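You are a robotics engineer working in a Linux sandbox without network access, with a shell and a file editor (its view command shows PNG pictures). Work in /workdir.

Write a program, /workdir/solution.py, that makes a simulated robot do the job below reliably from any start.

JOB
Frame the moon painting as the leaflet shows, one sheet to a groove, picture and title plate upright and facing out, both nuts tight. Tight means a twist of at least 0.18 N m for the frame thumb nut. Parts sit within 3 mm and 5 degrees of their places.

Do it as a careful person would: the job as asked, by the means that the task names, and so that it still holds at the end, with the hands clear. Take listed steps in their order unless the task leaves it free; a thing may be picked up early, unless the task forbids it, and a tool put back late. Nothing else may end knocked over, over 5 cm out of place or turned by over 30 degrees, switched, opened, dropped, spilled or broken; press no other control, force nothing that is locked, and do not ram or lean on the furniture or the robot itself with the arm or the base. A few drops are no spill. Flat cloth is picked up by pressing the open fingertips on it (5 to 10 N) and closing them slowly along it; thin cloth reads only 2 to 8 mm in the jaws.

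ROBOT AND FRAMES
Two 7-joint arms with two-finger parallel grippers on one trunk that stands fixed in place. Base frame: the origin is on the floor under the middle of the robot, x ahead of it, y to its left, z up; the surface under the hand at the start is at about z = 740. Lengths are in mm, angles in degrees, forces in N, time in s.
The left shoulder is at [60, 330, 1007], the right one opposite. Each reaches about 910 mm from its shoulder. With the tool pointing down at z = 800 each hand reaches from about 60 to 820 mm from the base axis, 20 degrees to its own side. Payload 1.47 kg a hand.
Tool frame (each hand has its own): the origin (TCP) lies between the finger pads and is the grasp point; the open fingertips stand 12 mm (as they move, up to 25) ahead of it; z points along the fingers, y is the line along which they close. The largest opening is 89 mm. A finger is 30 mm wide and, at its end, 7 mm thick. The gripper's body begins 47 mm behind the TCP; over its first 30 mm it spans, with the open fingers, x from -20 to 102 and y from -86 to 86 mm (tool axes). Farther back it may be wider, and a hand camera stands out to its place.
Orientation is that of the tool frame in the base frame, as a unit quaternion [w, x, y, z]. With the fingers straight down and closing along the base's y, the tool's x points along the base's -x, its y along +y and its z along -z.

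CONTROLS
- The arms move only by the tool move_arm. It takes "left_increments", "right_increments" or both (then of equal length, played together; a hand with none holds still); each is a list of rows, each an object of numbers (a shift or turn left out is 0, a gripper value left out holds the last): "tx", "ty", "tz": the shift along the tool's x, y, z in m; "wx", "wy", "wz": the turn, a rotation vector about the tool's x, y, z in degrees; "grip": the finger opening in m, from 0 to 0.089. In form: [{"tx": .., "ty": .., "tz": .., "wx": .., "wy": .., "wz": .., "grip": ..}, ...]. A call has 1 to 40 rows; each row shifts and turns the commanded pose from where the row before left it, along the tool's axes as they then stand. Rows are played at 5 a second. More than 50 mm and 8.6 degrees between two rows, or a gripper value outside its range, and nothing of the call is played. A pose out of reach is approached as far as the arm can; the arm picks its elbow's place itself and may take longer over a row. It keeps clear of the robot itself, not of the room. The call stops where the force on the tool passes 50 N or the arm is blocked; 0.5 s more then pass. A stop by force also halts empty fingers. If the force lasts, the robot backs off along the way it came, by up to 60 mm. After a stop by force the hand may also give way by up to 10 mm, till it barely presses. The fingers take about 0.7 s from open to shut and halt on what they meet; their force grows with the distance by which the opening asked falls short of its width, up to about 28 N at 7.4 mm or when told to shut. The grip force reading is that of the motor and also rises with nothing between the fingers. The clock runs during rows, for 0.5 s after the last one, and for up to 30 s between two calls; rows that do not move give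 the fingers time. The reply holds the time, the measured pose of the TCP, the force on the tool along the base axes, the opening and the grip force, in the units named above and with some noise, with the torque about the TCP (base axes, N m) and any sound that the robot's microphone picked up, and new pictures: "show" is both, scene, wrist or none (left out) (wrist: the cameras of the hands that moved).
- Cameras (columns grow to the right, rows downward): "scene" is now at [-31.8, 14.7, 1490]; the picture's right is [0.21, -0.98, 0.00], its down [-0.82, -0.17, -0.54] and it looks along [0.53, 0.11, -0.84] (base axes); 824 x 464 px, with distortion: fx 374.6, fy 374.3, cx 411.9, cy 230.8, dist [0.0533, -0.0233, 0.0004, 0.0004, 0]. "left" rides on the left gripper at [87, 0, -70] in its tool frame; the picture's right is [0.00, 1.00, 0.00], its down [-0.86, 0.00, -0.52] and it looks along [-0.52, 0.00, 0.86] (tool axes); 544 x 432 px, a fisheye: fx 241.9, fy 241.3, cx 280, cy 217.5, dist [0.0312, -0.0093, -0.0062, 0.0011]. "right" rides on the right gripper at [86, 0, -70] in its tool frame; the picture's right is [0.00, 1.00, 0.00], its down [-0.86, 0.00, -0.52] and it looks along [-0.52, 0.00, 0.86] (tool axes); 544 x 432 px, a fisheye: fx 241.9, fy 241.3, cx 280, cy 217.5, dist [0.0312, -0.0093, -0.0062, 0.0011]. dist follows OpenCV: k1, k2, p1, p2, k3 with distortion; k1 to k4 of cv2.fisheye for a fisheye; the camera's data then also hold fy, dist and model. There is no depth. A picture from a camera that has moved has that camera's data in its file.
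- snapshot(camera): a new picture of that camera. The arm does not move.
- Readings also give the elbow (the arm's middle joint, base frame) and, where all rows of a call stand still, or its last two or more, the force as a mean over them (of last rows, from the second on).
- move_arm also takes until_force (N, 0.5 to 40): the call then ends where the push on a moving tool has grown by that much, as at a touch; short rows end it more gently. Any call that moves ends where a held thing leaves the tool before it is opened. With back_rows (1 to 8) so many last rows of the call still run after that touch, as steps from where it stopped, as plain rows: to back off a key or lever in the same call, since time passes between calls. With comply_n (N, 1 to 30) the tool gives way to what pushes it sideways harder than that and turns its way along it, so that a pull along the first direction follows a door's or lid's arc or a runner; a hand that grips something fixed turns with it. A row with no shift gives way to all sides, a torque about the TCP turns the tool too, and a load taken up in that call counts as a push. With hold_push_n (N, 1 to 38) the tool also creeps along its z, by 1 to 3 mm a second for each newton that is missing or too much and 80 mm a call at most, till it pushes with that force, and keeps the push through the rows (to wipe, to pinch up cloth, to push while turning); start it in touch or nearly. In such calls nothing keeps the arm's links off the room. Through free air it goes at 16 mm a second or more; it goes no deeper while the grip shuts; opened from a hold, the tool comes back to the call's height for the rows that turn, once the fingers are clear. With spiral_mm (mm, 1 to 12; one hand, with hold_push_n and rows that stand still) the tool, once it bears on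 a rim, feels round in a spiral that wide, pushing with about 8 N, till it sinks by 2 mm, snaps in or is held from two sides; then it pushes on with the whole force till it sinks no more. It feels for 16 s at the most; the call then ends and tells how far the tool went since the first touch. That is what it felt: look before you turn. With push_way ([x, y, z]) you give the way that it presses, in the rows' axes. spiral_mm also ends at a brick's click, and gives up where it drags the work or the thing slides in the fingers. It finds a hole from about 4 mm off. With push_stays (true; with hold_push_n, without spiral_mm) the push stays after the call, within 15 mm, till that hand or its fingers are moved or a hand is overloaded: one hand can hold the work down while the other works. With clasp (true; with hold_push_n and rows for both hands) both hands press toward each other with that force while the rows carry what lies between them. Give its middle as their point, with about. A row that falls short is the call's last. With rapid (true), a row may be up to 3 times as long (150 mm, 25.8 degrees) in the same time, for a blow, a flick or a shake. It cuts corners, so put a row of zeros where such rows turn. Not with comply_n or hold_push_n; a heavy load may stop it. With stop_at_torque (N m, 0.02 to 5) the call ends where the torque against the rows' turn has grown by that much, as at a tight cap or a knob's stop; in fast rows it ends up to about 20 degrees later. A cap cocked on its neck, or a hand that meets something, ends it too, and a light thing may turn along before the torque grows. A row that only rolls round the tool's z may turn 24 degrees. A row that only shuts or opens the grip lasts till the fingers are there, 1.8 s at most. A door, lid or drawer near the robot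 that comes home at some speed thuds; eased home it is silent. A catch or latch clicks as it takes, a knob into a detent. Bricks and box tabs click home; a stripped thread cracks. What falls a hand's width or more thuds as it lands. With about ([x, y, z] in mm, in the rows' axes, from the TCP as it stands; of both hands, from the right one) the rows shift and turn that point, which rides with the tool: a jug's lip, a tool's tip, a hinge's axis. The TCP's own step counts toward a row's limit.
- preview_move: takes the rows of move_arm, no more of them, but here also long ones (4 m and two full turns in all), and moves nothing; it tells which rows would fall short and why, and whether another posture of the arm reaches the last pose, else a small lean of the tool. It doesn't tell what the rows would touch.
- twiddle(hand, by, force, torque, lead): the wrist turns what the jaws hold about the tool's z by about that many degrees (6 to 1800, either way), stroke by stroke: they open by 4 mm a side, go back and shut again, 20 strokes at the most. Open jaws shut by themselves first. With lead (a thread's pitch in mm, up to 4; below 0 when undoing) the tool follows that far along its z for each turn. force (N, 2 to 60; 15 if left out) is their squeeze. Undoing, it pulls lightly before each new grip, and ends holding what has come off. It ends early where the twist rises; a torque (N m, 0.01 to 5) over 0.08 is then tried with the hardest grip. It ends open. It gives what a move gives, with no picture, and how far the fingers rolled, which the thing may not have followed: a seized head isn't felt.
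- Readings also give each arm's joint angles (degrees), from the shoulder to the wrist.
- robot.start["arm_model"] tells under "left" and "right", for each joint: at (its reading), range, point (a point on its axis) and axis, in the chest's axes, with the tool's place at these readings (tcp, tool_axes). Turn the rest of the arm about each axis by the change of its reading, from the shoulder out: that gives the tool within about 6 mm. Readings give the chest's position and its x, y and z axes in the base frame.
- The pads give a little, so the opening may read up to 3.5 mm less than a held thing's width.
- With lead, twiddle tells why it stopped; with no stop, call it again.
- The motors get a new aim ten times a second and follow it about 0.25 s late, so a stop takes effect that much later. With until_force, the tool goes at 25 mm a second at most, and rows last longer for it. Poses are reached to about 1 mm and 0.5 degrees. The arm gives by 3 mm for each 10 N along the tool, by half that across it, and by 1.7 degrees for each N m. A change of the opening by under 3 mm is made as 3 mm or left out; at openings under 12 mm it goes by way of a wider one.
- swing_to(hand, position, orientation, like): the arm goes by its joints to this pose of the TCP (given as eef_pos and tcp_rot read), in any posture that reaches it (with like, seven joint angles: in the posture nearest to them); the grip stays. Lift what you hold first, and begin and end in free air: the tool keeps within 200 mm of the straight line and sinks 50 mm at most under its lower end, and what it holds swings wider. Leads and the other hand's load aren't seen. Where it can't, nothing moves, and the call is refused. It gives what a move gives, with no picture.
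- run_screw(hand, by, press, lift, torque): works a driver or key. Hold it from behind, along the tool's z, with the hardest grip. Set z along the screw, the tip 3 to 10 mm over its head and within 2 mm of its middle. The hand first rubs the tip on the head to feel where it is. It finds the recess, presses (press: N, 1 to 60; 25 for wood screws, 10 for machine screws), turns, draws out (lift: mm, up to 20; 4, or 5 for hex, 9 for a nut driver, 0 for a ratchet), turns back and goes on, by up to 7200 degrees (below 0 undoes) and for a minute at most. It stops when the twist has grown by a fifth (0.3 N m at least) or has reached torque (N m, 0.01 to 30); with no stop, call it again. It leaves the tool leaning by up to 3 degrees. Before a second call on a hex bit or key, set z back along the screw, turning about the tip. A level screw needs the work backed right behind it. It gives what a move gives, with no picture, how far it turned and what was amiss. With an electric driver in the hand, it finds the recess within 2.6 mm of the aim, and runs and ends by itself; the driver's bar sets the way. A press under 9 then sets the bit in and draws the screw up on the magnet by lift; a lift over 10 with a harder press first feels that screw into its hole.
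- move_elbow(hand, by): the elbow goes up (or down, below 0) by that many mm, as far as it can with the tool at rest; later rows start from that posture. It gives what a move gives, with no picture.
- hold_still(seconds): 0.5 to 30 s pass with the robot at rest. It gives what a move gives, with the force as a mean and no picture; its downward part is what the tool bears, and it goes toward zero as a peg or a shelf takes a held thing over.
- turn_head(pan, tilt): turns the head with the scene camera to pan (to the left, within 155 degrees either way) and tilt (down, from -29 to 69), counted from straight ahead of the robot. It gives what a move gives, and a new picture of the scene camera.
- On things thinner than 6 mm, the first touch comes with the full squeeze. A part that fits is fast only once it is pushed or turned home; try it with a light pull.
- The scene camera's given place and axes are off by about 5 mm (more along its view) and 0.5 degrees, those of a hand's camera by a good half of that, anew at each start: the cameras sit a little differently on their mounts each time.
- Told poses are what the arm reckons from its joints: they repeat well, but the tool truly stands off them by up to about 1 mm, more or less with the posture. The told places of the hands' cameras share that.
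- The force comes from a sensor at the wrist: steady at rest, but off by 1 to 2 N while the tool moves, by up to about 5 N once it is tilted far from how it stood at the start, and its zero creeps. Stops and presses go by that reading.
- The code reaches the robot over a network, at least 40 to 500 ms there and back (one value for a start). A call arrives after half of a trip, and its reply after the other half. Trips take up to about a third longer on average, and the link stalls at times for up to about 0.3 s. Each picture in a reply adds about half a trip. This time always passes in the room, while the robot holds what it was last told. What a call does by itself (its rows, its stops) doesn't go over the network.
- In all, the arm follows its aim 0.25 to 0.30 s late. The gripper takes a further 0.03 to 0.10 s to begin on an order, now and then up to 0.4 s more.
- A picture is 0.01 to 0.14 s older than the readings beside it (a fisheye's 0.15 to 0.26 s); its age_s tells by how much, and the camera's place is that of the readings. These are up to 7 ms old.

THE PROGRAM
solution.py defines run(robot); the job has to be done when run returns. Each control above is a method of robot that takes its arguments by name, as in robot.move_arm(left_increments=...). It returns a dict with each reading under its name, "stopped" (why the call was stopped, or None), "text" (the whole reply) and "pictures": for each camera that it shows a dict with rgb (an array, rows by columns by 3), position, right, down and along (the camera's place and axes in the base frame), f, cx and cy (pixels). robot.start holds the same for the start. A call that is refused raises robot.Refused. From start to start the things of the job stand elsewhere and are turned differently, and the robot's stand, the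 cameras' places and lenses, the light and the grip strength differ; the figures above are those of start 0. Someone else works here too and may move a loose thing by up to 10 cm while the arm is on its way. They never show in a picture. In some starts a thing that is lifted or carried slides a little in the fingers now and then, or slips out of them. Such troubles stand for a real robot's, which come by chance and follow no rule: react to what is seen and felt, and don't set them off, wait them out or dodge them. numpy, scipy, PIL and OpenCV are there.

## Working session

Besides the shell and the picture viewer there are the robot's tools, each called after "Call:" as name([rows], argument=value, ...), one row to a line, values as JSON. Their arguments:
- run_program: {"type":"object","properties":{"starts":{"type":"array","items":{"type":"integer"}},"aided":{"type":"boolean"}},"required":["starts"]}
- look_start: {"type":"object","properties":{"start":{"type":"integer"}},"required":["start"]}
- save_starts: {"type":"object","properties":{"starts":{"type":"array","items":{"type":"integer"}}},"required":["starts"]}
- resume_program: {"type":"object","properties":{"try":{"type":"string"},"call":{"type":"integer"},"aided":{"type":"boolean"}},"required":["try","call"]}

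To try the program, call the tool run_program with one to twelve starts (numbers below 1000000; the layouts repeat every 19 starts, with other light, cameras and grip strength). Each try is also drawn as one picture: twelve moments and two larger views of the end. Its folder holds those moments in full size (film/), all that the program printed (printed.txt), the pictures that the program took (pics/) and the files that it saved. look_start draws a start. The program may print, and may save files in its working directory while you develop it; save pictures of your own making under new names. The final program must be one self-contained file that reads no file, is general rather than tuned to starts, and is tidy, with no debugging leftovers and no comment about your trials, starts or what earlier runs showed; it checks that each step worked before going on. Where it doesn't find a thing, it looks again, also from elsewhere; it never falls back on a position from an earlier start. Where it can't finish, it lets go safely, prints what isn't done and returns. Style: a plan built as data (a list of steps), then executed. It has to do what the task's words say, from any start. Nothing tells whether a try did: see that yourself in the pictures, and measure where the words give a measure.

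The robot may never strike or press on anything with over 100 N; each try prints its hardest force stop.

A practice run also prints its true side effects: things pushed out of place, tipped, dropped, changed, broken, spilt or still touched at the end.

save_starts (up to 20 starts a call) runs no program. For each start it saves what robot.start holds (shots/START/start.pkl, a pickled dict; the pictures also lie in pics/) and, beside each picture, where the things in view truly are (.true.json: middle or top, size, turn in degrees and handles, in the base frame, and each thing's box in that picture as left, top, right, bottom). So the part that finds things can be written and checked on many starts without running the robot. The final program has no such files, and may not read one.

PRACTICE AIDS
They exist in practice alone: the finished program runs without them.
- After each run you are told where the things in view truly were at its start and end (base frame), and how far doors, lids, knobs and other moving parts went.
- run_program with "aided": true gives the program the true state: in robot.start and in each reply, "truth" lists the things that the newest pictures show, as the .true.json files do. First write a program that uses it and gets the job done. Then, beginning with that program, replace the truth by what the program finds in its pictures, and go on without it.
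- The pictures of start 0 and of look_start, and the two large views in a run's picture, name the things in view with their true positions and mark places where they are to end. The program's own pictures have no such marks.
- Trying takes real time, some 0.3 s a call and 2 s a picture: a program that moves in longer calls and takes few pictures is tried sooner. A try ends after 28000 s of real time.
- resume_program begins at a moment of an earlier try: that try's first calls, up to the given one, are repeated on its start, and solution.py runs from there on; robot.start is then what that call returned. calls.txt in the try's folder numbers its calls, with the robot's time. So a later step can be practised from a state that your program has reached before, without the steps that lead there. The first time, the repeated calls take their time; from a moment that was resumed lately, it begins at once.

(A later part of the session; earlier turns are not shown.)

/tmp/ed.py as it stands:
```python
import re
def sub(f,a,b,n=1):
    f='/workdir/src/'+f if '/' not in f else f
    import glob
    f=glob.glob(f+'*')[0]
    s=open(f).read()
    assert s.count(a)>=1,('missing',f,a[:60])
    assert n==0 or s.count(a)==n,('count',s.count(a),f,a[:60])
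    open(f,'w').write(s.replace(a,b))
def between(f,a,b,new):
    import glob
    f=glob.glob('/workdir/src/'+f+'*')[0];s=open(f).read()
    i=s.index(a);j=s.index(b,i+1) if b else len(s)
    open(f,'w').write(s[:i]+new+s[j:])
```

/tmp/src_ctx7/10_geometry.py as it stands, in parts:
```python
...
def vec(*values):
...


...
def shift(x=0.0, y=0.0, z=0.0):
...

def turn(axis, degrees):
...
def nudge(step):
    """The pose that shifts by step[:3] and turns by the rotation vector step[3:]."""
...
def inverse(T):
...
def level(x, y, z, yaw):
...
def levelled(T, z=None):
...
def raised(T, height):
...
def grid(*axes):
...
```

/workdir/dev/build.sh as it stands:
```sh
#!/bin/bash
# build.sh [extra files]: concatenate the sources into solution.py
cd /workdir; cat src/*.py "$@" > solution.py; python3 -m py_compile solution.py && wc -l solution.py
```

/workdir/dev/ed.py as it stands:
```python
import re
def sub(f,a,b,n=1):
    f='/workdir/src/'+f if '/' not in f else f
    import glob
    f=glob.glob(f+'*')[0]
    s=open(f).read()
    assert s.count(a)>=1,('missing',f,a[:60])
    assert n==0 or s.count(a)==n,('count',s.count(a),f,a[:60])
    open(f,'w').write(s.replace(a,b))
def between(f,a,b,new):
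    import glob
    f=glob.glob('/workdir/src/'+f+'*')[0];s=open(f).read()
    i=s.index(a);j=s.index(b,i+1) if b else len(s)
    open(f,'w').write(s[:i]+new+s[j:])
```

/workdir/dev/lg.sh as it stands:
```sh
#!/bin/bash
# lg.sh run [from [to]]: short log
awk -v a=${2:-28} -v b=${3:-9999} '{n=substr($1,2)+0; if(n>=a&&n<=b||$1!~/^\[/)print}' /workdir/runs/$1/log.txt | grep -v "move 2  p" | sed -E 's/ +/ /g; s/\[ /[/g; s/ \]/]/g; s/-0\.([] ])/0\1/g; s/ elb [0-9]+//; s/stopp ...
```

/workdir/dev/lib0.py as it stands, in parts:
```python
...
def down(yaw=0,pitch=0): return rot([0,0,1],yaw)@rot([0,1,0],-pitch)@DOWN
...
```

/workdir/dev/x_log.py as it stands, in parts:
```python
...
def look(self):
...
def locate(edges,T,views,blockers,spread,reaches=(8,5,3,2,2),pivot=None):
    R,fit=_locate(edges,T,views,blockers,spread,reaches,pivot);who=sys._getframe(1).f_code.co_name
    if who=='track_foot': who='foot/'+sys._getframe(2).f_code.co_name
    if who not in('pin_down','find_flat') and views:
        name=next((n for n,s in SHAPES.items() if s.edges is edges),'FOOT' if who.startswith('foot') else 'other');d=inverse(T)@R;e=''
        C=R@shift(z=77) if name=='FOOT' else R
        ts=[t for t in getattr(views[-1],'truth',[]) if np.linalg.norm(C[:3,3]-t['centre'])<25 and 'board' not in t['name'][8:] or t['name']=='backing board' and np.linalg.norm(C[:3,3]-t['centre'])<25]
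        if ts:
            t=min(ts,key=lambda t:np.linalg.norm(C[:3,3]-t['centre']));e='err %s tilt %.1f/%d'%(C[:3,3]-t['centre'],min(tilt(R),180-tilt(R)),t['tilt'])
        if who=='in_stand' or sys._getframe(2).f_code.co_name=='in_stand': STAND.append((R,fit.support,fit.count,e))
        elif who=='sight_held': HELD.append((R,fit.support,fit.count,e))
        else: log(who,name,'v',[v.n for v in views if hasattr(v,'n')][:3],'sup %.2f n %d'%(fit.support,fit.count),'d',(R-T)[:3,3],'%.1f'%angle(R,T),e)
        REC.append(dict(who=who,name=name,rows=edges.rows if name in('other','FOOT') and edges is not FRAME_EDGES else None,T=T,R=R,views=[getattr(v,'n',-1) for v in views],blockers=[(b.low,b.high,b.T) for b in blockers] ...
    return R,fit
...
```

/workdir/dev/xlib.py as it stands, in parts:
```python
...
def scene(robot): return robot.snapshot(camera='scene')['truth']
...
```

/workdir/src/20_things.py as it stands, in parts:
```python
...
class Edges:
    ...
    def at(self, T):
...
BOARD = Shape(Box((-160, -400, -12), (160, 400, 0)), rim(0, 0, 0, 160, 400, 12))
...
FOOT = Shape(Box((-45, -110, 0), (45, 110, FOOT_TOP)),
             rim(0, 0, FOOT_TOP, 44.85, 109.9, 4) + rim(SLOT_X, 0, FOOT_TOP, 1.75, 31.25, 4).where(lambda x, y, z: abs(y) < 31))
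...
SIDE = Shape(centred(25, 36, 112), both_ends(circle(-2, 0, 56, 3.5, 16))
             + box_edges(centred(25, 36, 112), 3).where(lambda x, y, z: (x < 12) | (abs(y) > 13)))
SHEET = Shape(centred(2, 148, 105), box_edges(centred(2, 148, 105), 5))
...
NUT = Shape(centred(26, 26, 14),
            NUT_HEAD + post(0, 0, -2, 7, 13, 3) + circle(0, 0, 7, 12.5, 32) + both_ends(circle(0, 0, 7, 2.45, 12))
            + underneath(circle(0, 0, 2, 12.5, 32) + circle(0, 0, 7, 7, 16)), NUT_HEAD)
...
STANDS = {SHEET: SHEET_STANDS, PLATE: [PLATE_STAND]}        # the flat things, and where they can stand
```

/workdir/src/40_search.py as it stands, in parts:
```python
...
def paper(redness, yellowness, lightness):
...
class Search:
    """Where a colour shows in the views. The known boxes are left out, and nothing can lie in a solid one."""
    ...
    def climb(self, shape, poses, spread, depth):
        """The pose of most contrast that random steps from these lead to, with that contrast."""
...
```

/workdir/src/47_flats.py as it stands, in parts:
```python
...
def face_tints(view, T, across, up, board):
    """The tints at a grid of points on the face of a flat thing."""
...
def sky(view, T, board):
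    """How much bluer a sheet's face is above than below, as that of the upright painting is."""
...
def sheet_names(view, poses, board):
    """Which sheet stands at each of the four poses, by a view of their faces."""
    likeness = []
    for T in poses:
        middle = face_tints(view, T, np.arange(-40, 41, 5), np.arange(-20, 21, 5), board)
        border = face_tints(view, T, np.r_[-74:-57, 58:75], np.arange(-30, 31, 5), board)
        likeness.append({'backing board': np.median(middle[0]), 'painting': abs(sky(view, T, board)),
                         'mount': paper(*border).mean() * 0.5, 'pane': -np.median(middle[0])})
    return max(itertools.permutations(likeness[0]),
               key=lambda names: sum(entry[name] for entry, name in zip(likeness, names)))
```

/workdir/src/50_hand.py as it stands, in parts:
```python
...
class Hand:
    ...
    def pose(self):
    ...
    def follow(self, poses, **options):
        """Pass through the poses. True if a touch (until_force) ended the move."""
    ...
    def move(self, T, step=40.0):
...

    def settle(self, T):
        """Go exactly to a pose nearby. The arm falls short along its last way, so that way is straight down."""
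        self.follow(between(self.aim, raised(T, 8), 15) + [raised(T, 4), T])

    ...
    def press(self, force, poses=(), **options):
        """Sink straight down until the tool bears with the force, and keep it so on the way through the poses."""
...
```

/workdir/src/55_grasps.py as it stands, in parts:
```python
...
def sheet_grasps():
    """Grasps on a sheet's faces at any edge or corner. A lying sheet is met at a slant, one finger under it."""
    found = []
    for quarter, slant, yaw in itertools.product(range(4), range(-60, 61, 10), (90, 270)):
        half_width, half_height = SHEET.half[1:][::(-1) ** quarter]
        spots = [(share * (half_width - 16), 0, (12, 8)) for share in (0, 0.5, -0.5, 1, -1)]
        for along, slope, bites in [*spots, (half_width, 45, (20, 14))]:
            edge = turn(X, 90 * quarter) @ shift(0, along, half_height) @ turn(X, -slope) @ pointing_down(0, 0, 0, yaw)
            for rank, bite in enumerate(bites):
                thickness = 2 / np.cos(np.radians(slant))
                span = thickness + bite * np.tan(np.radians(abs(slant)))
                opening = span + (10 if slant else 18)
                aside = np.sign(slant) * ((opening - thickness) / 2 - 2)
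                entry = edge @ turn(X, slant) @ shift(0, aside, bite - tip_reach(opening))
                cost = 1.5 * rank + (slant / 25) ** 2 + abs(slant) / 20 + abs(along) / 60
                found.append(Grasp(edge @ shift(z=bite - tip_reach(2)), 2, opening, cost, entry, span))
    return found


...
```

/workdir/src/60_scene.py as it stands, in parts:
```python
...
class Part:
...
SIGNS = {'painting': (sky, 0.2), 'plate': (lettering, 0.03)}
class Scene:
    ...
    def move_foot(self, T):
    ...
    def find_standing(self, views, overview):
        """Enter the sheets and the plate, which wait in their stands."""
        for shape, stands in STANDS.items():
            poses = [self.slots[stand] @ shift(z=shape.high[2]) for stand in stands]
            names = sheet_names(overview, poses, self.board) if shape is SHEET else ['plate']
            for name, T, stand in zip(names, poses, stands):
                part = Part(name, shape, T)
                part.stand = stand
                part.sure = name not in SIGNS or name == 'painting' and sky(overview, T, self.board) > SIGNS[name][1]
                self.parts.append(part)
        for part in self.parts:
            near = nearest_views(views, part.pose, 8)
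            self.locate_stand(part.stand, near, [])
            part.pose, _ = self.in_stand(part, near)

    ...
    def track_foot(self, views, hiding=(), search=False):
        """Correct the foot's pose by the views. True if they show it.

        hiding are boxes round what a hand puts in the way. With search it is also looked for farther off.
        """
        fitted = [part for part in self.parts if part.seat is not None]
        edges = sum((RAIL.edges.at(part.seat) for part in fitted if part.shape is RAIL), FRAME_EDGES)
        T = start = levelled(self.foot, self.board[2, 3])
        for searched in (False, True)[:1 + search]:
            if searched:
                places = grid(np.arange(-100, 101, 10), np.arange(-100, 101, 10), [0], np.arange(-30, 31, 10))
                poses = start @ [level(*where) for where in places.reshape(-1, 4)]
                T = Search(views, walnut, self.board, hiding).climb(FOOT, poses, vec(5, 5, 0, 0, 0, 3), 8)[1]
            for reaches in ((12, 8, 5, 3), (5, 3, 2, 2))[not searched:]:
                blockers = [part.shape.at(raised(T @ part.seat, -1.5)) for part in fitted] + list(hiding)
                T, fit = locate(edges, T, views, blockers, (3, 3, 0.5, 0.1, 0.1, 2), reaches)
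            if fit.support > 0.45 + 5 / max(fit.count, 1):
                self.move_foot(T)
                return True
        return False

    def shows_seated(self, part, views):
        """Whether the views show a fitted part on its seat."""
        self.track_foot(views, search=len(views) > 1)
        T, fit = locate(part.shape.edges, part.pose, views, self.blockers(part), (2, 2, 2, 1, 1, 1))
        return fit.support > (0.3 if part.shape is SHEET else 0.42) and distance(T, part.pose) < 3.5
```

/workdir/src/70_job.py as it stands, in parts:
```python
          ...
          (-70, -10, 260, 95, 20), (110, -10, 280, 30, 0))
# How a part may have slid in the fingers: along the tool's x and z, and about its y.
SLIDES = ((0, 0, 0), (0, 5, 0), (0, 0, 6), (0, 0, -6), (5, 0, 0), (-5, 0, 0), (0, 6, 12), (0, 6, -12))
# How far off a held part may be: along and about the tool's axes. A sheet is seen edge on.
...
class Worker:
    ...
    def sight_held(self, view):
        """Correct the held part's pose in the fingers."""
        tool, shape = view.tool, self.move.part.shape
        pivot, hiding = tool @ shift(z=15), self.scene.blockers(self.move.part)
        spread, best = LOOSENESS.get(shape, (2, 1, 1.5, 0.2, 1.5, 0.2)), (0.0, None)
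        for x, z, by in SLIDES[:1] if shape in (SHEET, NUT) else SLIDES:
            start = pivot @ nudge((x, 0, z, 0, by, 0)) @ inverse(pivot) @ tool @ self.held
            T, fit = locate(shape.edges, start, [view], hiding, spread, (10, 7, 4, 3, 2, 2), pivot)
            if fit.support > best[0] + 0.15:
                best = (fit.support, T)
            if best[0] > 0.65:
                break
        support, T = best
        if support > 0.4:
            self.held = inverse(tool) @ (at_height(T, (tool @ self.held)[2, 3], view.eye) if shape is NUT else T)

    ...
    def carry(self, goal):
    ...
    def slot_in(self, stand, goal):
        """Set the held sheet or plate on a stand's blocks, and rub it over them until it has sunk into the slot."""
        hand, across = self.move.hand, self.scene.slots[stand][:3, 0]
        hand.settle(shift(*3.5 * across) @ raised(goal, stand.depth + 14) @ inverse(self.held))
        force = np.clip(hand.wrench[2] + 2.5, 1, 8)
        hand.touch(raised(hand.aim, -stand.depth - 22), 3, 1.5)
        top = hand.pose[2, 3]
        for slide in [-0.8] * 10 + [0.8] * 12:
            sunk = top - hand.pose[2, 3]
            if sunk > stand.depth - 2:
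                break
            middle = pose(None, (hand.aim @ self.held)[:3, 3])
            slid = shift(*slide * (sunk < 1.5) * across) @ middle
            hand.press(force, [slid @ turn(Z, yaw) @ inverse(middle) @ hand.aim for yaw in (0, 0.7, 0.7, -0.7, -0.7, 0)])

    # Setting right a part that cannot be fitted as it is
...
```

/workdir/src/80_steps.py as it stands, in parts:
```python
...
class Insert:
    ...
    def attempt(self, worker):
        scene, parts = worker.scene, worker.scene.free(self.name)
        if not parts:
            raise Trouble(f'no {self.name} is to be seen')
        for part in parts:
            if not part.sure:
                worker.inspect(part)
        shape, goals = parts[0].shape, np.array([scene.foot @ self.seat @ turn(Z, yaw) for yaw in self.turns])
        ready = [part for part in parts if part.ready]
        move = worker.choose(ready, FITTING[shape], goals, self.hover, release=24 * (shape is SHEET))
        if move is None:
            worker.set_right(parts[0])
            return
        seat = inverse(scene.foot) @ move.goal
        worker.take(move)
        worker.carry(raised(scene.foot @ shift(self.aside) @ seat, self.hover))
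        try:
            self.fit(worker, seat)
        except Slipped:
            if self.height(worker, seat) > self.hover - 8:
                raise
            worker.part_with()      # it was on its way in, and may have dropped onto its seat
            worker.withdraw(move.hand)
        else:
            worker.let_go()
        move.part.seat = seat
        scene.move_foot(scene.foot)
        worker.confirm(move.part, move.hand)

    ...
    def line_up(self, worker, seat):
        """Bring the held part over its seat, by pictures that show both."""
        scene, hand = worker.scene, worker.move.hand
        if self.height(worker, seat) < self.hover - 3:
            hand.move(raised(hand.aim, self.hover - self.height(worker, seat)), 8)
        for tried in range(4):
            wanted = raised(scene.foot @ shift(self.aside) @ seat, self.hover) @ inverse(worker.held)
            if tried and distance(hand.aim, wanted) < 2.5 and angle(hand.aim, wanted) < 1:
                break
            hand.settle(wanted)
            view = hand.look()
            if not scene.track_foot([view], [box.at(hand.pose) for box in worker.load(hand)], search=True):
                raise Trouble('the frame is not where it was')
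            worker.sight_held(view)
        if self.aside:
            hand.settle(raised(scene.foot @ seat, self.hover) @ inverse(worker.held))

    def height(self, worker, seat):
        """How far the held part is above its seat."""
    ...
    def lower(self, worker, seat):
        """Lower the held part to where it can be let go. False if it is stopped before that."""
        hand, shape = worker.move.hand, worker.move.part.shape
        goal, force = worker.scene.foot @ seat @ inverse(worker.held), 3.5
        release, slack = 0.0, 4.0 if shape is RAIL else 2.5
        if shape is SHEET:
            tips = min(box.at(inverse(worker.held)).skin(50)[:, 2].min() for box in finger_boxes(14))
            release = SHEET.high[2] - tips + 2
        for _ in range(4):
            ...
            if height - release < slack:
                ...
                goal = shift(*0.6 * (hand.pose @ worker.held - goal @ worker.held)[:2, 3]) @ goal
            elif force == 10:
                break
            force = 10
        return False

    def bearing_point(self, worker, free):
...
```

View /tmp/m.png

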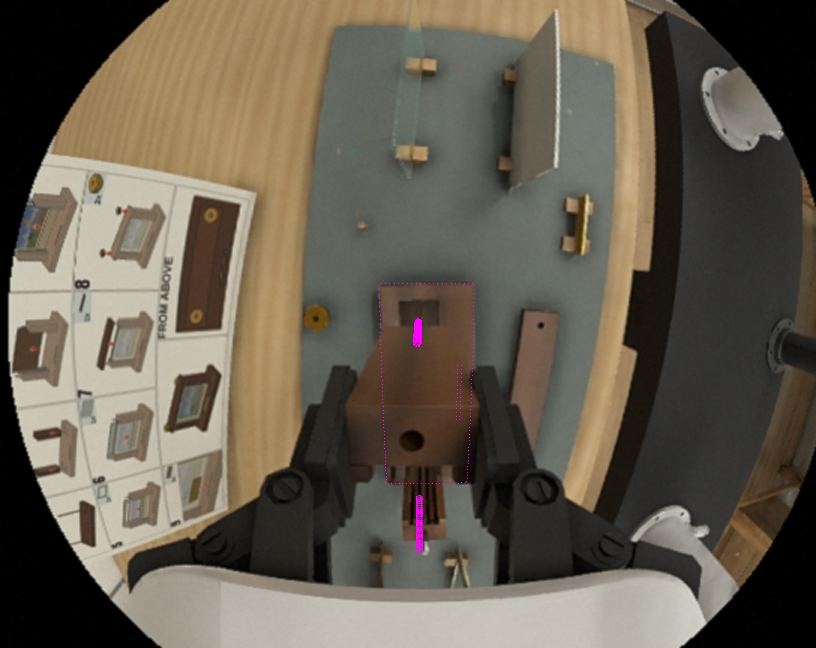

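```bash
cd /workdir && cat > /tmp/e1.py <<'E'
exec(open('/workdir/dev/ed.py').read())
sub('60','''        for shape, stands in STANDS.items():
            poses = [self.slots[stand] @ shift(z=shape.high[2]) for stand in stands]
            names = sheet_names(overview, poses, self.board) if shape is SHEET else ['plate']
            for name, T, stand in zip(names, poses, stands):
                part = Part(name, shape, T)
                part.stand = stand
                part.sure = name not in SIGNS or name == 'painting' and sky(overview, T, self.board) > SIGNS[name][1]
                self.parts.append(part)
''','''        edges = BOARD.edges + FOOT.edges.at(inverse(self.board) @ self.foot)
        seen, _ = locate(edges, self.board, [overview], [], (5, 5, 5, 0.3, 0.3, 0.5), (9, 6, 4, 3, 2))
        for shape, stands in STANDS.items():
            faces = [seen @ raised(stand.T, shape.high[2]) for stand in stands]
            names = sheet_names(overview, faces, seen) if shape is SHEET else ['plate']
            for name, face, stand in zip(names, faces, stands):
                part = Part(name, shape, raised(self.slots[stand], shape.high[2]))
                part.stand = stand
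                part.sure = name not in SIGNS or name == 'painting' and sky(overview, face, seen) > SIGNS[name][1]
                self.parts.append(part)
''')
sub('47',"""        middle = face_tints(view, T, np.arange(-40, 41, 5), np.arange(-20, 21, 5), board)
""","""        redness, yellowness, _ = face_tints(view, T, np.arange(-50, 51, 5), np.arange(-30, 31, 5), board)
""")
sub('47',"""{'backing board': np.median(middle[0]), 'painting': abs(sky(view, T, board)),
                         'mount': paper(*border).mean() * 0.5, 'pane': -np.median(middle[0])})""","""{'backing board': np.median(redness), 'painting': -2 * np.percentile(yellowness, 20),
                         'mount': 0.5 * paper(*border).mean(), 'pane': -np.median(redness)})""")
between('60',"        T = start = levelled","    def shows_seated",'''        start = levelled(self.foot, self.board[2, 3])

        def fit_from(T, stages):
            for reaches in stages:
                blockers = [part.shape.at(raised(T @ part.seat, -1.5)) for part in fitted] + list(hiding)
                T, fit = locate(edges, T, views, blockers, (3, 3, 0.5, 0.1, 0.1, 2), reaches)
            return fit.support - 5 / max(fit.count, 1), T

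        support, T = fit_from(start, [(5, 3, 2, 2)])
        if support < 0.82:
            pivot = pose(None, views[0].tool[:3, 3])
            turned = [fit_from(pivot @ turn(Z, yaw) @ inverse(pivot) @ T, [(5, 3, 2, 2)]) for yaw in (2, -2, 4, -4)]
            support, T = max([(support + 0.03, T), *turned], key=lambda entry: entry[0])
        if support < 0.45 and search:
            places = grid(np.arange(-100, 101, 10), np.arange(-100, 101, 10), [0], np.arange(-30, 31, 10))
            poses = start @ [level(*where) for where in places.reshape(-1, 4)]
            rough = Search(views, walnut, self.board, hiding).climb(FOOT, poses, vec(5, 5, 0, 0, 0, 3), 8)[1]
            support, T = fit_from(rough, [(12, 8, 5, 3), (5, 3, 2, 2)])
        if support > 0.45:
            self.move_foot(T)
        return support > 0.45

''')
sub('55',"opening = span + (10 if slant else 18)","opening = span + (10 if slant else 24)")
sub('50','''    def settle(self, T):
        """Go exactly to a pose nearby. The arm falls short along its last way, so that way is straight down."""
        self.follow(between(self.aim, raised(T, 8), 15) + [raised(T, 4), T])''','''    def settle(self, T, **options):
        """Go exactly to a pose nearby. The arm falls short along its last way, so that way is straight down."""
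        return self.follow(between(self.aim, raised(T, 8), 15) + [raised(T, 4), T], **options)''')
sub('70','''# How a part may have slid in the fingers: along the tool's x and z, and about its y.
SLIDES = ((0, 0, 0), (0, 5, 0), (0, 0, 6), (0, 0, -6), (5, 0, 0), (-5, 0, 0), (0, 6, 12), (0, 6, -12))''','''# How a part may have slid in the fingers: along the tool's x, downward, and about the tool's y.
SLIDES = ((0, 0, 0), (0, 5, 0), (0, 10, 0), (0, 15, 0), (5, 0, 0), (-5, 0, 0),
          *((0, down, by) for down in (0, 6, 12) for by in (6, -6, 12, -12)))''')
sub('70','''        for x, z, by in SLIDES[:1] if shape in (SHEET, NUT) else SLIDES:
            start = pivot @ nudge((x, 0, z, 0, by, 0)) @ inverse(pivot) @ tool @ self.held''','''        for x, down, by in SLIDES[:1] if shape in (SHEET, NUT) else SLIDES:
            start = raised(pivot @ nudge((x, 0, 0, 0, by, 0)) @ inverse(pivot) @ tool @ self.held, -down)''')
sub('70',"if fit.support > best[0] + 0.15:","if fit.support > best[0] + 0.08:")
sub('70',"if best[0] > 0.65:","if best[0] > 0.72:")
sub('70','''            middle = pose(None, (hand.aim @ self.held)[:3, 3])
            slid = shift(*slide * (sunk < 1.5) * across) @ middle
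            hand.press(force, [slid @ turn(Z, yaw) @ inverse(middle) @ hand.aim for yaw in (0, 0.7, 0.7, -0.7, -0.7, 0)])
''','''            self.rub(force, slide * (sunk < 1.5) * across, 0.7)

    def rub(self, force, slide, yaw):
        """Press the held part down while it is slid along, and turned to and fro by the yaw."""
        hand = self.move.hand
        middle = pose(None, (hand.aim @ self.held)[:3, 3])
        turns = [middle @ turn(Z, yaw * way) @ inverse(middle) for way in (0, 1, 1, -1, -1, 0)]
        hand.press(force, [shift(*slide) @ T @ hand.aim for T in turns])
''')
sub('80',"worker.carry(raised(scene.foot @ shift(self.aside) @ seat, self.hover))","worker.carry(raised(scene.foot @ shift(self.aside) @ seat, self.hover + 16))")
sub('80','''            hand.settle(wanted)
            view = hand.look()
''','''            if hand.settle(wanted, until_force=4):      # it has slid down in the fingers
                sag = max(self.height(worker, seat) - self.hover + 8, 0)
                worker.held = inverse(hand.pose) @ raised(hand.pose @ worker.held, -sag)
                hand.move(raised(hand.aim, 10))
            view = hand.look()
''')
sub('80','''            elif force == 10:
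                break
            force = 10
        return False
''','''            elif shape is SIDE and height < 8:
                return self.find_pocket(worker, seat)
            elif force == 10:
                break
            force = 10
        return False

    def find_pocket(self, worker, seat):
        """Rub a side over the rim of its pocket until it has sunk in. True if it has."""
        spots = [vec(x, y, 0) for x, y in ((0, 0), (0, 0), (1.2, 0), (0, 1.2), (-1.2, 0), (0, -1.2), (0, 0))]
        for slide in np.diff(spots, axis=0):
            worker.rub(5, slide, 2.0)
            if self.height(worker, seat) < 3.5:
                worker.move.hand.press(5)
                break
        return self.height(worker, seat) < 2.5
''')
s=open('dev/x_log.py').read()
s=s.replace("if who=='track_foot': who='foot/'+sys._getframe(2).f_code.co_name","if who=='fit_from': who='foot/'+sys._getframe(2+(sys._getframe(2).f_code.co_name=='<listcomp>')+1).f_code.co_name")
open('dev/x_log.py','w').write(s)
E
python3 /tmp/e1.py && dev/build.sh dev/x_log.py; cd dev; python3 t_names.py | grep -c "False.*False"; cd ..; grep -n "SAY" runs/033_start39/log.txt runs/033_start42/log.txt runs/033_start43/log.txt | cut -c1-120; W=170 dev/lg.sh 033_start39 1 999 | grep -B7 "slipped" | grep -v "foot/" | cut -c1-170 | head -40
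```

```text
2243 solution.py
0
runs/033_start39/log.txt:143:[185] SAY left nut: it slipped out of the left hand; looking again.
runs/033_start39/log.txt:155:[221] SAY left nut: it slipped out of the left hand; looking again.
runs/033_start39/log.txt:203:[309] SAY right nut: it slipped out of the left hand; looking again.
runs/033_start42/log.txt:164:[226] SAY right nut: the nut did not come between the fingers; looking again.
runs/033_start43/log.txt:133:[186] SAY left nut: the nut is not where it was; looking again.
[177] shows_seated RAIL v [44] sup 0.80 n 126 d [-0.1 -0.5 1.1] 0.3 err [-0.6 0.2 0.] tilt 0.4/0
[177] TAKE nut left lean 0>0 slant 0 op 46 w 26 cost 0.0 at [24.8 169.9 7.] tilt 0 to [38.8 83.5 155.] t0 cpu 69
[180] sight NUT v [45] sup 0.85 n 74 d [0.4 -1. 0.1] 0.0 err [0.2 0.2 -1.] tilt 0.0/0
[182] t429 l move 7 until_=5 p [570.9 280.3 778.1] F [0. -0.1 -0.3] T [-0.01, 0.01, 0.0] op 46.0 
[183] sight NUT v [46] sup 0.78 n 74 d [-0.2 -0.4 0.1] 0.0 err [0 -0.2 -1.] tilt 0.0/0
[185] t433 l move 4 p [569.9 280.1 808.5] F [-0.1 0.2 -0.4] T [-0.03, 0.0, 0.0] op 0.0 row 4: the held thing left the tool 
[185] SAY left nut: it slipped out of the left hand; looking again.
--
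[212] FOUND [('nut', [26.0, 169.0, 7.0], 0, True), ('nut', [-58.0, -146.0, 7.0], 0, True)] missing []
[212] NO MOVE nut 24
[212] TAKE nut left lean 0>0 slant 0 op 46 w 26 cost 0.0 at [25.9 168.6 7.] tilt 0 to [-130. 170. 7.] t0 cpu 83
[216] sight NUT v [59] sup 0.81 n 74 d [0.1 -0.8 0.1] 0.0 err [-0.1 0.1 -0.9] tilt 0.0/0
[218] t539 l move 7 until_=5 p [571.1 278.5 777.8] F [0.1 0.1 -0.3] T [-0.03, 0.03, 0.0] op 46.0 
[219] sight NUT v [60] sup 0.73 n 74 d [-0.2 -0.5 0.1] 0.0 err [-0.3 -0.5 -0.9] tilt 0.0/0
[221] t543 l move 4 p [571.3 278.3 809.] F [0. -0.1 -0.1] T [-0.02, 0.01, 0.0] op 0.0 row 4: the held thing left the tool 
[221] SAY left nut: it slipped out of the left hand; looking again.
--
[301] shows_seated NUT v [85] sup 0.88 n 74 d [-0.6 0.7 0.4] 0.1 err [-0.7 1.4 -0.4] tilt 0.1/0
[301] TAKE nut left lean 0>0 slant 0 op 46 w 26 cost 0.0 at [-58.2 -146.5 7.2] tilt 0 to [37.5 -81.8 155.2] t0 cpu 105
[303] sight NUT v [86] sup 0.70 n 74 d [0.9 0.1 0.] 0.0 err [0.4 0.5 -0.9] tilt 0.0/0
[305] t918 l move 7 until_=5 p [478.4 -32.6 778.1] F [0.3 0. -0.1] T [-0.03, 0.05, 0.03] op 43.2 
[306] sight NUT v [87] sup 0.69 n 74 d [0.5 0.4 0.] 0.0 err [0.9 0.9 -0.8] tilt 0.0/0
[309] t924 l move 14 p [479.2 -31.7 899.9] F [0.3 0. 0.] T [-0.02, 0.04, 0.03] op 0.0 row 5: the held thing left the tool 
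[309] SAY right nut: it slipped out of the left hand; looking again.
```

```bash
cd /workdir && wc -l src/* && cat dev/build.sh && ls runs | tail -5 && cp -r src /tmp/src_ctx8 && cat src/00_head* src/10_geometry* src/20_things* src/25_gripper*
```

```text
    10 src/00_head.py
   168 src/10_geometry.py
   150 src/20_things.py
    31 src/25_gripper.py
   153 src/30_vision.py
    53 src/35_board.py
   112 src/40_search.py
    87 src/45_parts.py
   110 src/47_flats.py
   239 src/50_hand.py
   111 src/55_grasps.py
   283 src/60_scene.py
   399 src/70_job.py
   182 src/80_steps.py
    46 src/90_plan.py
  2134 total
#!/bin/bash
# build.sh [extra files]: concatenate the sources into solution.py
cd /workdir; cat src/*.py "$@" > solution.py; python3 -m py_compile solution.py && wc -l solution.py
033_start43
033_start44
033_start46
033_start50
033_start53
"""Frame the moon painting as the leaflet shows."""

import functools
import itertools

import cv2
import numpy as np
from scipy import ndimage
from scipy.spatial.transform import Rotation

# ---------------------------------------------------------------- geometry
# Lengths are in mm and angles in degrees. A pose is a 4 x 4 matrix.

X, Y, Z = np.eye(3)


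def vec(*values):
    return np.array(values, float)


def unit(v):
    return v / (np.linalg.norm(v, axis=-1, keepdims=True) + 1e-12)


def pose(axes=None, origin=(0, 0, 0)):
    T = np.eye(4)
    if axes is not None:
        T[:3, :3] = axes
    T[:3, 3] = origin
    return T


def shift(x=0.0, y=0.0, z=0.0):
    return pose(None, (x, y, z))


def turn(axis, degrees):
    return pose(cv2.Rodrigues(np.radians(degrees) * np.asarray(axis, float))[0])


def nudge(step):
    """The pose that shifts by step[:3] and turns by the rotation vector step[3:]."""
    return pose(cv2.Rodrigues(np.radians(np.asarray(step[3:6], float)))[0], step[:3])


def inverse(T):
    return pose(T[:3, :3].T, -T[:3, :3].T @ T[:3, 3])


def place(T, points):
    return np.asarray(points, float) @ T[:3, :3].T + T[:3, 3]


def turn_vector(axes):
    return Rotation.from_matrix(axes[:3, :3]).as_rotvec(degrees=True)


def step_of(T):
    """The shift and the rotation vector of a pose."""
    return np.r_[T[:3, 3], turn_vector(T)]


def quaternion(T):
    return np.roll(Rotation.from_matrix(T[:3, :3]).as_quat(), 1).tolist()


def distance(S, T):
    return float(np.linalg.norm(S[:3, 3] - T[:3, 3]))


def offset(S, T):
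    """The distance as seen from above."""
    return float(np.linalg.norm(S[:2, 3] - T[:2, 3]))


def angle(S, T):
    return float(np.linalg.norm(turn_vector(S[:3, :3].T @ T[:3, :3])))


def wrap(degrees):
    return (degrees + 180) % 360 - 180


def heading(v):
    return np.degrees(np.arctan2(v[..., 1], v[..., 0]))


def tilt(T):
    return np.degrees(np.arccos(np.clip(T[..., 2, 2], -1, 1)))


def level(x, y, z, yaw):
    return shift(x, y, z) @ turn(Z, yaw)


def levelled(T, z=None):
    return level(T[0, 3], T[1, 3], T[2, 3] if z is None else z, heading(T[:3, 0]))


def raised(T, height):
    return shift(z=height) @ T


def ramp(values, none, full):
    return np.clip((values - none) / (full - none), 0, 1)


def grid(*axes):
    return np.stack(np.meshgrid(*axes, indexing='ij'), -1).astype(float)


class Box:
    """A cuboid from low to high in the frame T."""

    def __init__(self, low, high, T=None):
        self.low, self.high = np.minimum(low, high).astype(float), np.maximum(low, high).astype(float)
        self.T = np.eye(4) if T is None else T

    @property
    def middle(self):
        return self.T @ shift(*(self.low + self.high) / 2)

    @property
    def half(self):
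        return (self.high - self.low) / 2

    def at(self, T):
        return Box(self.low, self.high, T @ self.T)

    def grown(self, margin):
        return Box(self.low - margin, self.high + margin, self.T)

    def local(self, points):
        return (points - self.T[:3, 3]) @ self.T[:3, :3]

    def gap(self, points):
        """Distance of each point from the box, below zero inside it."""
        q = self.local(points)
        d = np.maximum(self.low - q, q - self.high)
        return np.linalg.norm(np.maximum(d, 0), axis=-1) + np.minimum(d.max(-1), 0)

    def hides(self, eye, points, slack=1.5):
        """Whether the box lies between the eye and each point."""
        start = self.local(eye)
        ray = self.local(points) - start
        ray = np.where(np.abs(ray) < 1e-9, 1e-9, ray)
        a, b = (self.low - start) / ray, (self.high - start) / ray
        enter, leave = np.minimum(a, b).max(-1), np.maximum(a, b).min(-1)
        return (enter < leave) & (leave > 0) & (enter < 1 - slack / np.linalg.norm(ray, axis=-1))

    def skin(self, spacing):
        """Points all over the box's faces."""
        counts = np.maximum(2, np.ceil((self.high - self.low) / spacing).astype(int) + 1)
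        points = grid(*[np.linspace(a, b, n) for a, b, n in zip(self.low, self.high, counts)]).reshape(-1, 3)
        outer = (np.isclose(points, self.low) | np.isclose(points, self.high)).any(1)
        return place(self.T, points[outer])


def clearance(poses, boxes, obstacles, enough=30.0):
    """For each pose, the least gap between the boxes that ride on it and the obstacles."""
    gaps = np.full(len(poses), enough)
    mine, my_half = np.asarray(poses)[:, None] @ [box.middle for box in boxes], np.array([box.half for box in boxes])
    theirs, their_half = np.array([box.middle for box in obstacles]), np.array([box.half for box in obstacles])
    my_span = (np.abs(mine[..., :3, :3]) * my_half[:, None]).sum(-1)
    their_span = (np.abs(theirs[:, :3, :3]) * their_half[:, None]).sum(-1)
    apart = np.abs(mine[:, :, None, :3, 3] - theirs[:, :3, 3]) - my_span[:, :, None] - their_span
    i, j, k = np.nonzero(apart.max(-1) < enough)
    a, b = mine[i, j, :3, :3].transpose(0, 2, 1), theirs[k, :3, :3].transpose(0, 2, 1)
    across = np.cross(a[:, :, None], b[:, None]).reshape(-1, 9, 3)
    across = np.where(np.linalg.norm(across, axis=2, keepdims=True) > 1e-3, unit(across), Z)
    ways = np.concatenate([a, b, across], 1)
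    gap = (np.abs(ways @ (mine[i, j, :3, 3] - theirs[k, :3, 3])[..., None])
           - np.abs(ways @ a.transpose(0, 2, 1)) @ my_half[j, :, None]
           - np.abs(ways @ b.transpose(0, 2, 1)) @ their_half[k, :, None])
    np.minimum.at(gaps, i, gap.max((1, 2), initial=-np.inf))
    return gaps


# ---------------------------------------------------------------- edge models

class Edges:
    """Points on the edges of a thing, with the edge's direction and the normals of its two faces.

    A point with two normals counts where it lies on the outline, one with a single normal (a rim,
    a mark) wherever its face is seen.
    """

    def __init__(self, rows=()):
        self.rows = np.vstack([np.zeros((0, 12)), *rows])
        self.points = self.rows[:, :3]

    def __add__(self, other):
        return Edges([self.rows, other.rows])

    def at(self, T):
        rows = (self.rows.reshape(-1, 3) @ T[:3, :3].T).reshape(-1, 12)
        rows[:, :3] += T[:3, 3]
        return Edges([rows])

    def where(self, test):
        return Edges([self.rows[test(*self.points.T)]])

    def seen_from(self, eye):
        points, along, first, second = np.split(self.rows, 4, axis=1)
        sight = unit(eye - points)
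        a, b = (first * sight).sum(1), (second * sight).sum(1)
        keep = np.where(second.any(1), (a > 0) != (b > 0), a > 0.2)
        return points[keep], along[keep]


def line(start, end, spacing, first, second=(0, 0, 0), trim=1.5):
    start, end = np.asarray(start, float), np.asarray(end, float)
    length = np.linalg.norm(end - start)
    steps = np.linspace(trim, length - trim, max(2, int(length / spacing))) / length
    rest = np.tile(np.r_[unit(end - start), first, second], (len(steps), 1))
    return Edges([np.c_[start + steps[:, None] * (end - start), rest]])


def rim(x, y, z, half_x, half_y, spacing):
    corners = [vec(x + a * half_x, y + b * half_y, z) for a, b in ((-1, -1), (1, -1), (1, 1), (-1, 1))]
    return sum((line(corners[i - 1], corners[i], spacing, Z) for i in range(4)), Edges())


def circle(x, y, z, radius, count, outline=False):
    """A level circle: a mark on a face, or with outline the edge of a cylinder's end."""
    angles = np.linspace(0, 2 * np.pi, count, endpoint=False)
    out = np.c_[np.cos(angles), np.sin(angles), 0 * angles]
    return Edges([np.c_[vec(x, y, z) + radius * out, np.cross(Z, out), np.tile(Z, (count, 1)), out * outline]])


def post(x, y, low, high, radius, spacing):
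    """The outline of an upright cylinder."""
    out = [turn(Z, yaw)[:3, 0] for yaw in range(0, 360, 15)]
    feet = [vec(x, y, 0) + radius * unit(out[i - 1] + out[i]) for i in range(len(out))]
    return sum((line(foot + low * Z, foot + high * Z, spacing, out[i - 1], out[i]) for i, foot in enumerate(feet)), Edges())


def underneath(edges):
    """Edges that were drawn for a thing's top, mirrored to its bottom."""
    return edges.at(np.diag([1, 1, -1, 1]))


def both_ends(edges):
    return edges + underneath(edges)


def box_edges(box, spacing):
    edges, ends = Edges(), (box.low, box.high)
    for i in range(3):
        j, k = (i + 1) % 3, (i + 2) % 3
        if box.high[i] - box.low[i] < 4:
            continue
        for a, b in itertools.product((0, 1), repeat=2):
            start, end = box.low.copy(), box.high.copy()
            start[j] = end[j] = ends[a][j]
            start[k] = end[k] = ends[b][k]
            edges += line(start, end, spacing, np.eye(3)[j] * (2 * a - 1), np.eye(3)[k] * (2 * b - 1))
    return edges.at(box.T)


class Shape(Box):
    """A kind of thing: its box, the edges that pictures show of it, and a few points on its outline."""

    def __init__(self, box, edges, outline=None):
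        super().__init__(box.low, box.high, box.T)
        self.edges, self.outline = edges, outline or box_edges(box, box.half.sum() / 5)


def centred(*size):
    return Box(-vec(*size) / 2, vec(*size) / 2)


def lowest(shape, T):
    return (T[..., 2, :3] @ shape.edges.points.T).min(-1) + T[..., 2, 3]


def highest(shape, T):
    return (T[..., 2, :3] @ shape.edges.points.T).max(-1) + T[..., 2, 3]


# ---------------------------------------------------------------- the things of the job
# The board's frame lies in the middle of its top, x away from the robot and z up. The foot's and the
# leaflet's lie on their bases, with the same axes. The other parts have theirs in their middles.

class Stand:
    """Two slotted blocks on the board that hold a flat thing on edge. Its frame lies on the slots' floor."""

    FLOOR = 4.0

    def __init__(self, x, y, apart, depth):
        self.T, self.depth = shift(x, y, self.FLOOR), depth
        self.boxes = [Box((-15.5, at - 7, -self.FLOOR), (15.5, at + 7, depth), self.T) for at in (apart, -apart)]
        self.edges = sum((rim(side, at, depth, 7, 7, 2) for side in (8.5, -8.5) for at in (apart, -apart)), Edges())


TABLE_HEIGHT = 740.0
BOARD = Shape(Box((-160, -400, -12), (160, 400, 0)), rim(0, 0, 0, 160, 400, 12))
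SHEET_STANDS = [Stand(x, y, 50, 11) for x in (60, -40) for y in (290, -290)]
PLATE_STAND = Stand(-115, -190, 20, 5)
FIXTURES = ([box for stand in (*SHEET_STANDS, PLATE_STAND) for box in stand.boxes]
            + [Box((102, y - 3, 0), (108, y + 3, 22)) for y in (170, -170)])
LEAFLET = Shape(Box((0, -210, 0), (3, 210, 297), turn(Y, 27)), None)

FOOT_ON_BOARD, FOOT_TOP, SIDE_TOP = shift(30), 21.5, 128.0
FRAME_X, ROD_Y, ROD_TOP, POCKET_Y = 8.0, 83.8, 153.0, 81.8
SLOT_X, FLOOR = -32.1, 16.0                         # pockets and slot have their floor at the same height
GROOVES = (9.75, 3.25, -3.25, -9.75)                # from the back of the frame to its front
FOOT = Shape(Box((-45, -110, 0), (45, 110, FOOT_TOP)),
             rim(0, 0, FOOT_TOP, 44.85, 109.9, 4) + rim(SLOT_X, 0, FOOT_TOP, 1.75, 31.25, 4).where(lambda x, y, z: abs(y) < 31))
FRAME_EDGES = sum((post(FRAME_X, y, 80, ROD_TOP, 2.5, 3) for y in (ROD_Y, -ROD_Y)), FOOT.edges)
RODS = [Box((FRAME_X - 3, y - 3, FLOOR), (FRAME_X + 3, y + 3, ROD_TOP)) for y in (ROD_Y, -ROD_Y)]

# A side has its grooves toward +x and their mouths at +z. A nut has its head at +z and a collar under it.
# The sheets and the plate face toward -x.
SIDE = Shape(centred(25, 36, 112), both_ends(circle(-2, 0, 56, 3.5, 16))
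             + box_edges(centred(25, 36, 112), 3).where(lambda x, y, z: (x < 12) | (abs(y) > 13)))
SHEET = Shape(centred(2, 148, 105), box_edges(centred(2, 148, 105), 5))
RAIL = Shape(centred(40, 196, 14),
             both_ends(rim(0, 0, 7, 19.9, 97.9, 4) + circle(0, ROD_Y, 7, 2.9, 16) + circle(0, -ROD_Y, 7, 2.9, 16)))
NUT_HEAD = circle(0, 0, 7, 12.7, 24, outline=True) + underneath(circle(0, 0, 2, 12.9, 24, outline=True))
NUT = Shape(centred(26, 26, 14),
            NUT_HEAD + post(0, 0, -2, 7, 13, 3) + circle(0, 0, 7, 12.5, 32) + both_ends(circle(0, 0, 7, 2.45, 12))
            + underneath(circle(0, 0, 2, 12.5, 32) + circle(0, 0, 7, 7, 16)), NUT_HEAD)
PLATE = Shape(centred(2, 60, 22), box_edges(centred(2, 60, 22), 2))

STANDS = {SHEET: SHEET_STANDS, PLATE: [PLATE_STAND]}        # the flat things, and where they can stand


# ---------------------------------------------------------------- the gripper

GRIPPER_BODY = [Box((-31, -56, -150), (31, 56, -47)),           # the housing
                Box((-59, -20, -140), (-25, 20, -76)),          # the cable's plug
                Box((25, -24, -115), (111, 24, -62)),           # the camera
                Box((-50, -50, -205), (50, 50, -110)),          # the wrist
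                Box((-105, -105, -300), (105, 105, -205))]      # wherever the forearm may join it


def tip_reach(opening):
    """How far the fingertips stand ahead of the TCP."""
    return float(np.interp(opening, (0, 20, 36, 50, 70, 89), (24.2, 25.2, 24.8, 23.0, 18.7, 12.6)))


def finger_boxes(opening):
    """Boxes round both fingers and their links, in the tool's frame."""
    half, tip = opening / 2, tip_reach(opening)
    knuckle = min(half + 52, 87)
    boxes = []
    for side in (1, -1):
        boxes.append(Box((-15, side * half, tip - 44), (15, side * (half + 7.5), tip)))
        boxes.append(Box((-9, side * half, tip - 44), (9, side * (half + 14), tip - 9)))
        boxes.append(Box((-12, side * half, -47), (12, side * (half + 27), tip - 33)))
        boxes.append(Box((-12, side * min(half, 22), -77), (12, side * knuckle, -30)))
    return boxes


def gripper_boxes(opening):
    return GRIPPER_BODY + finger_boxes(opening)
```

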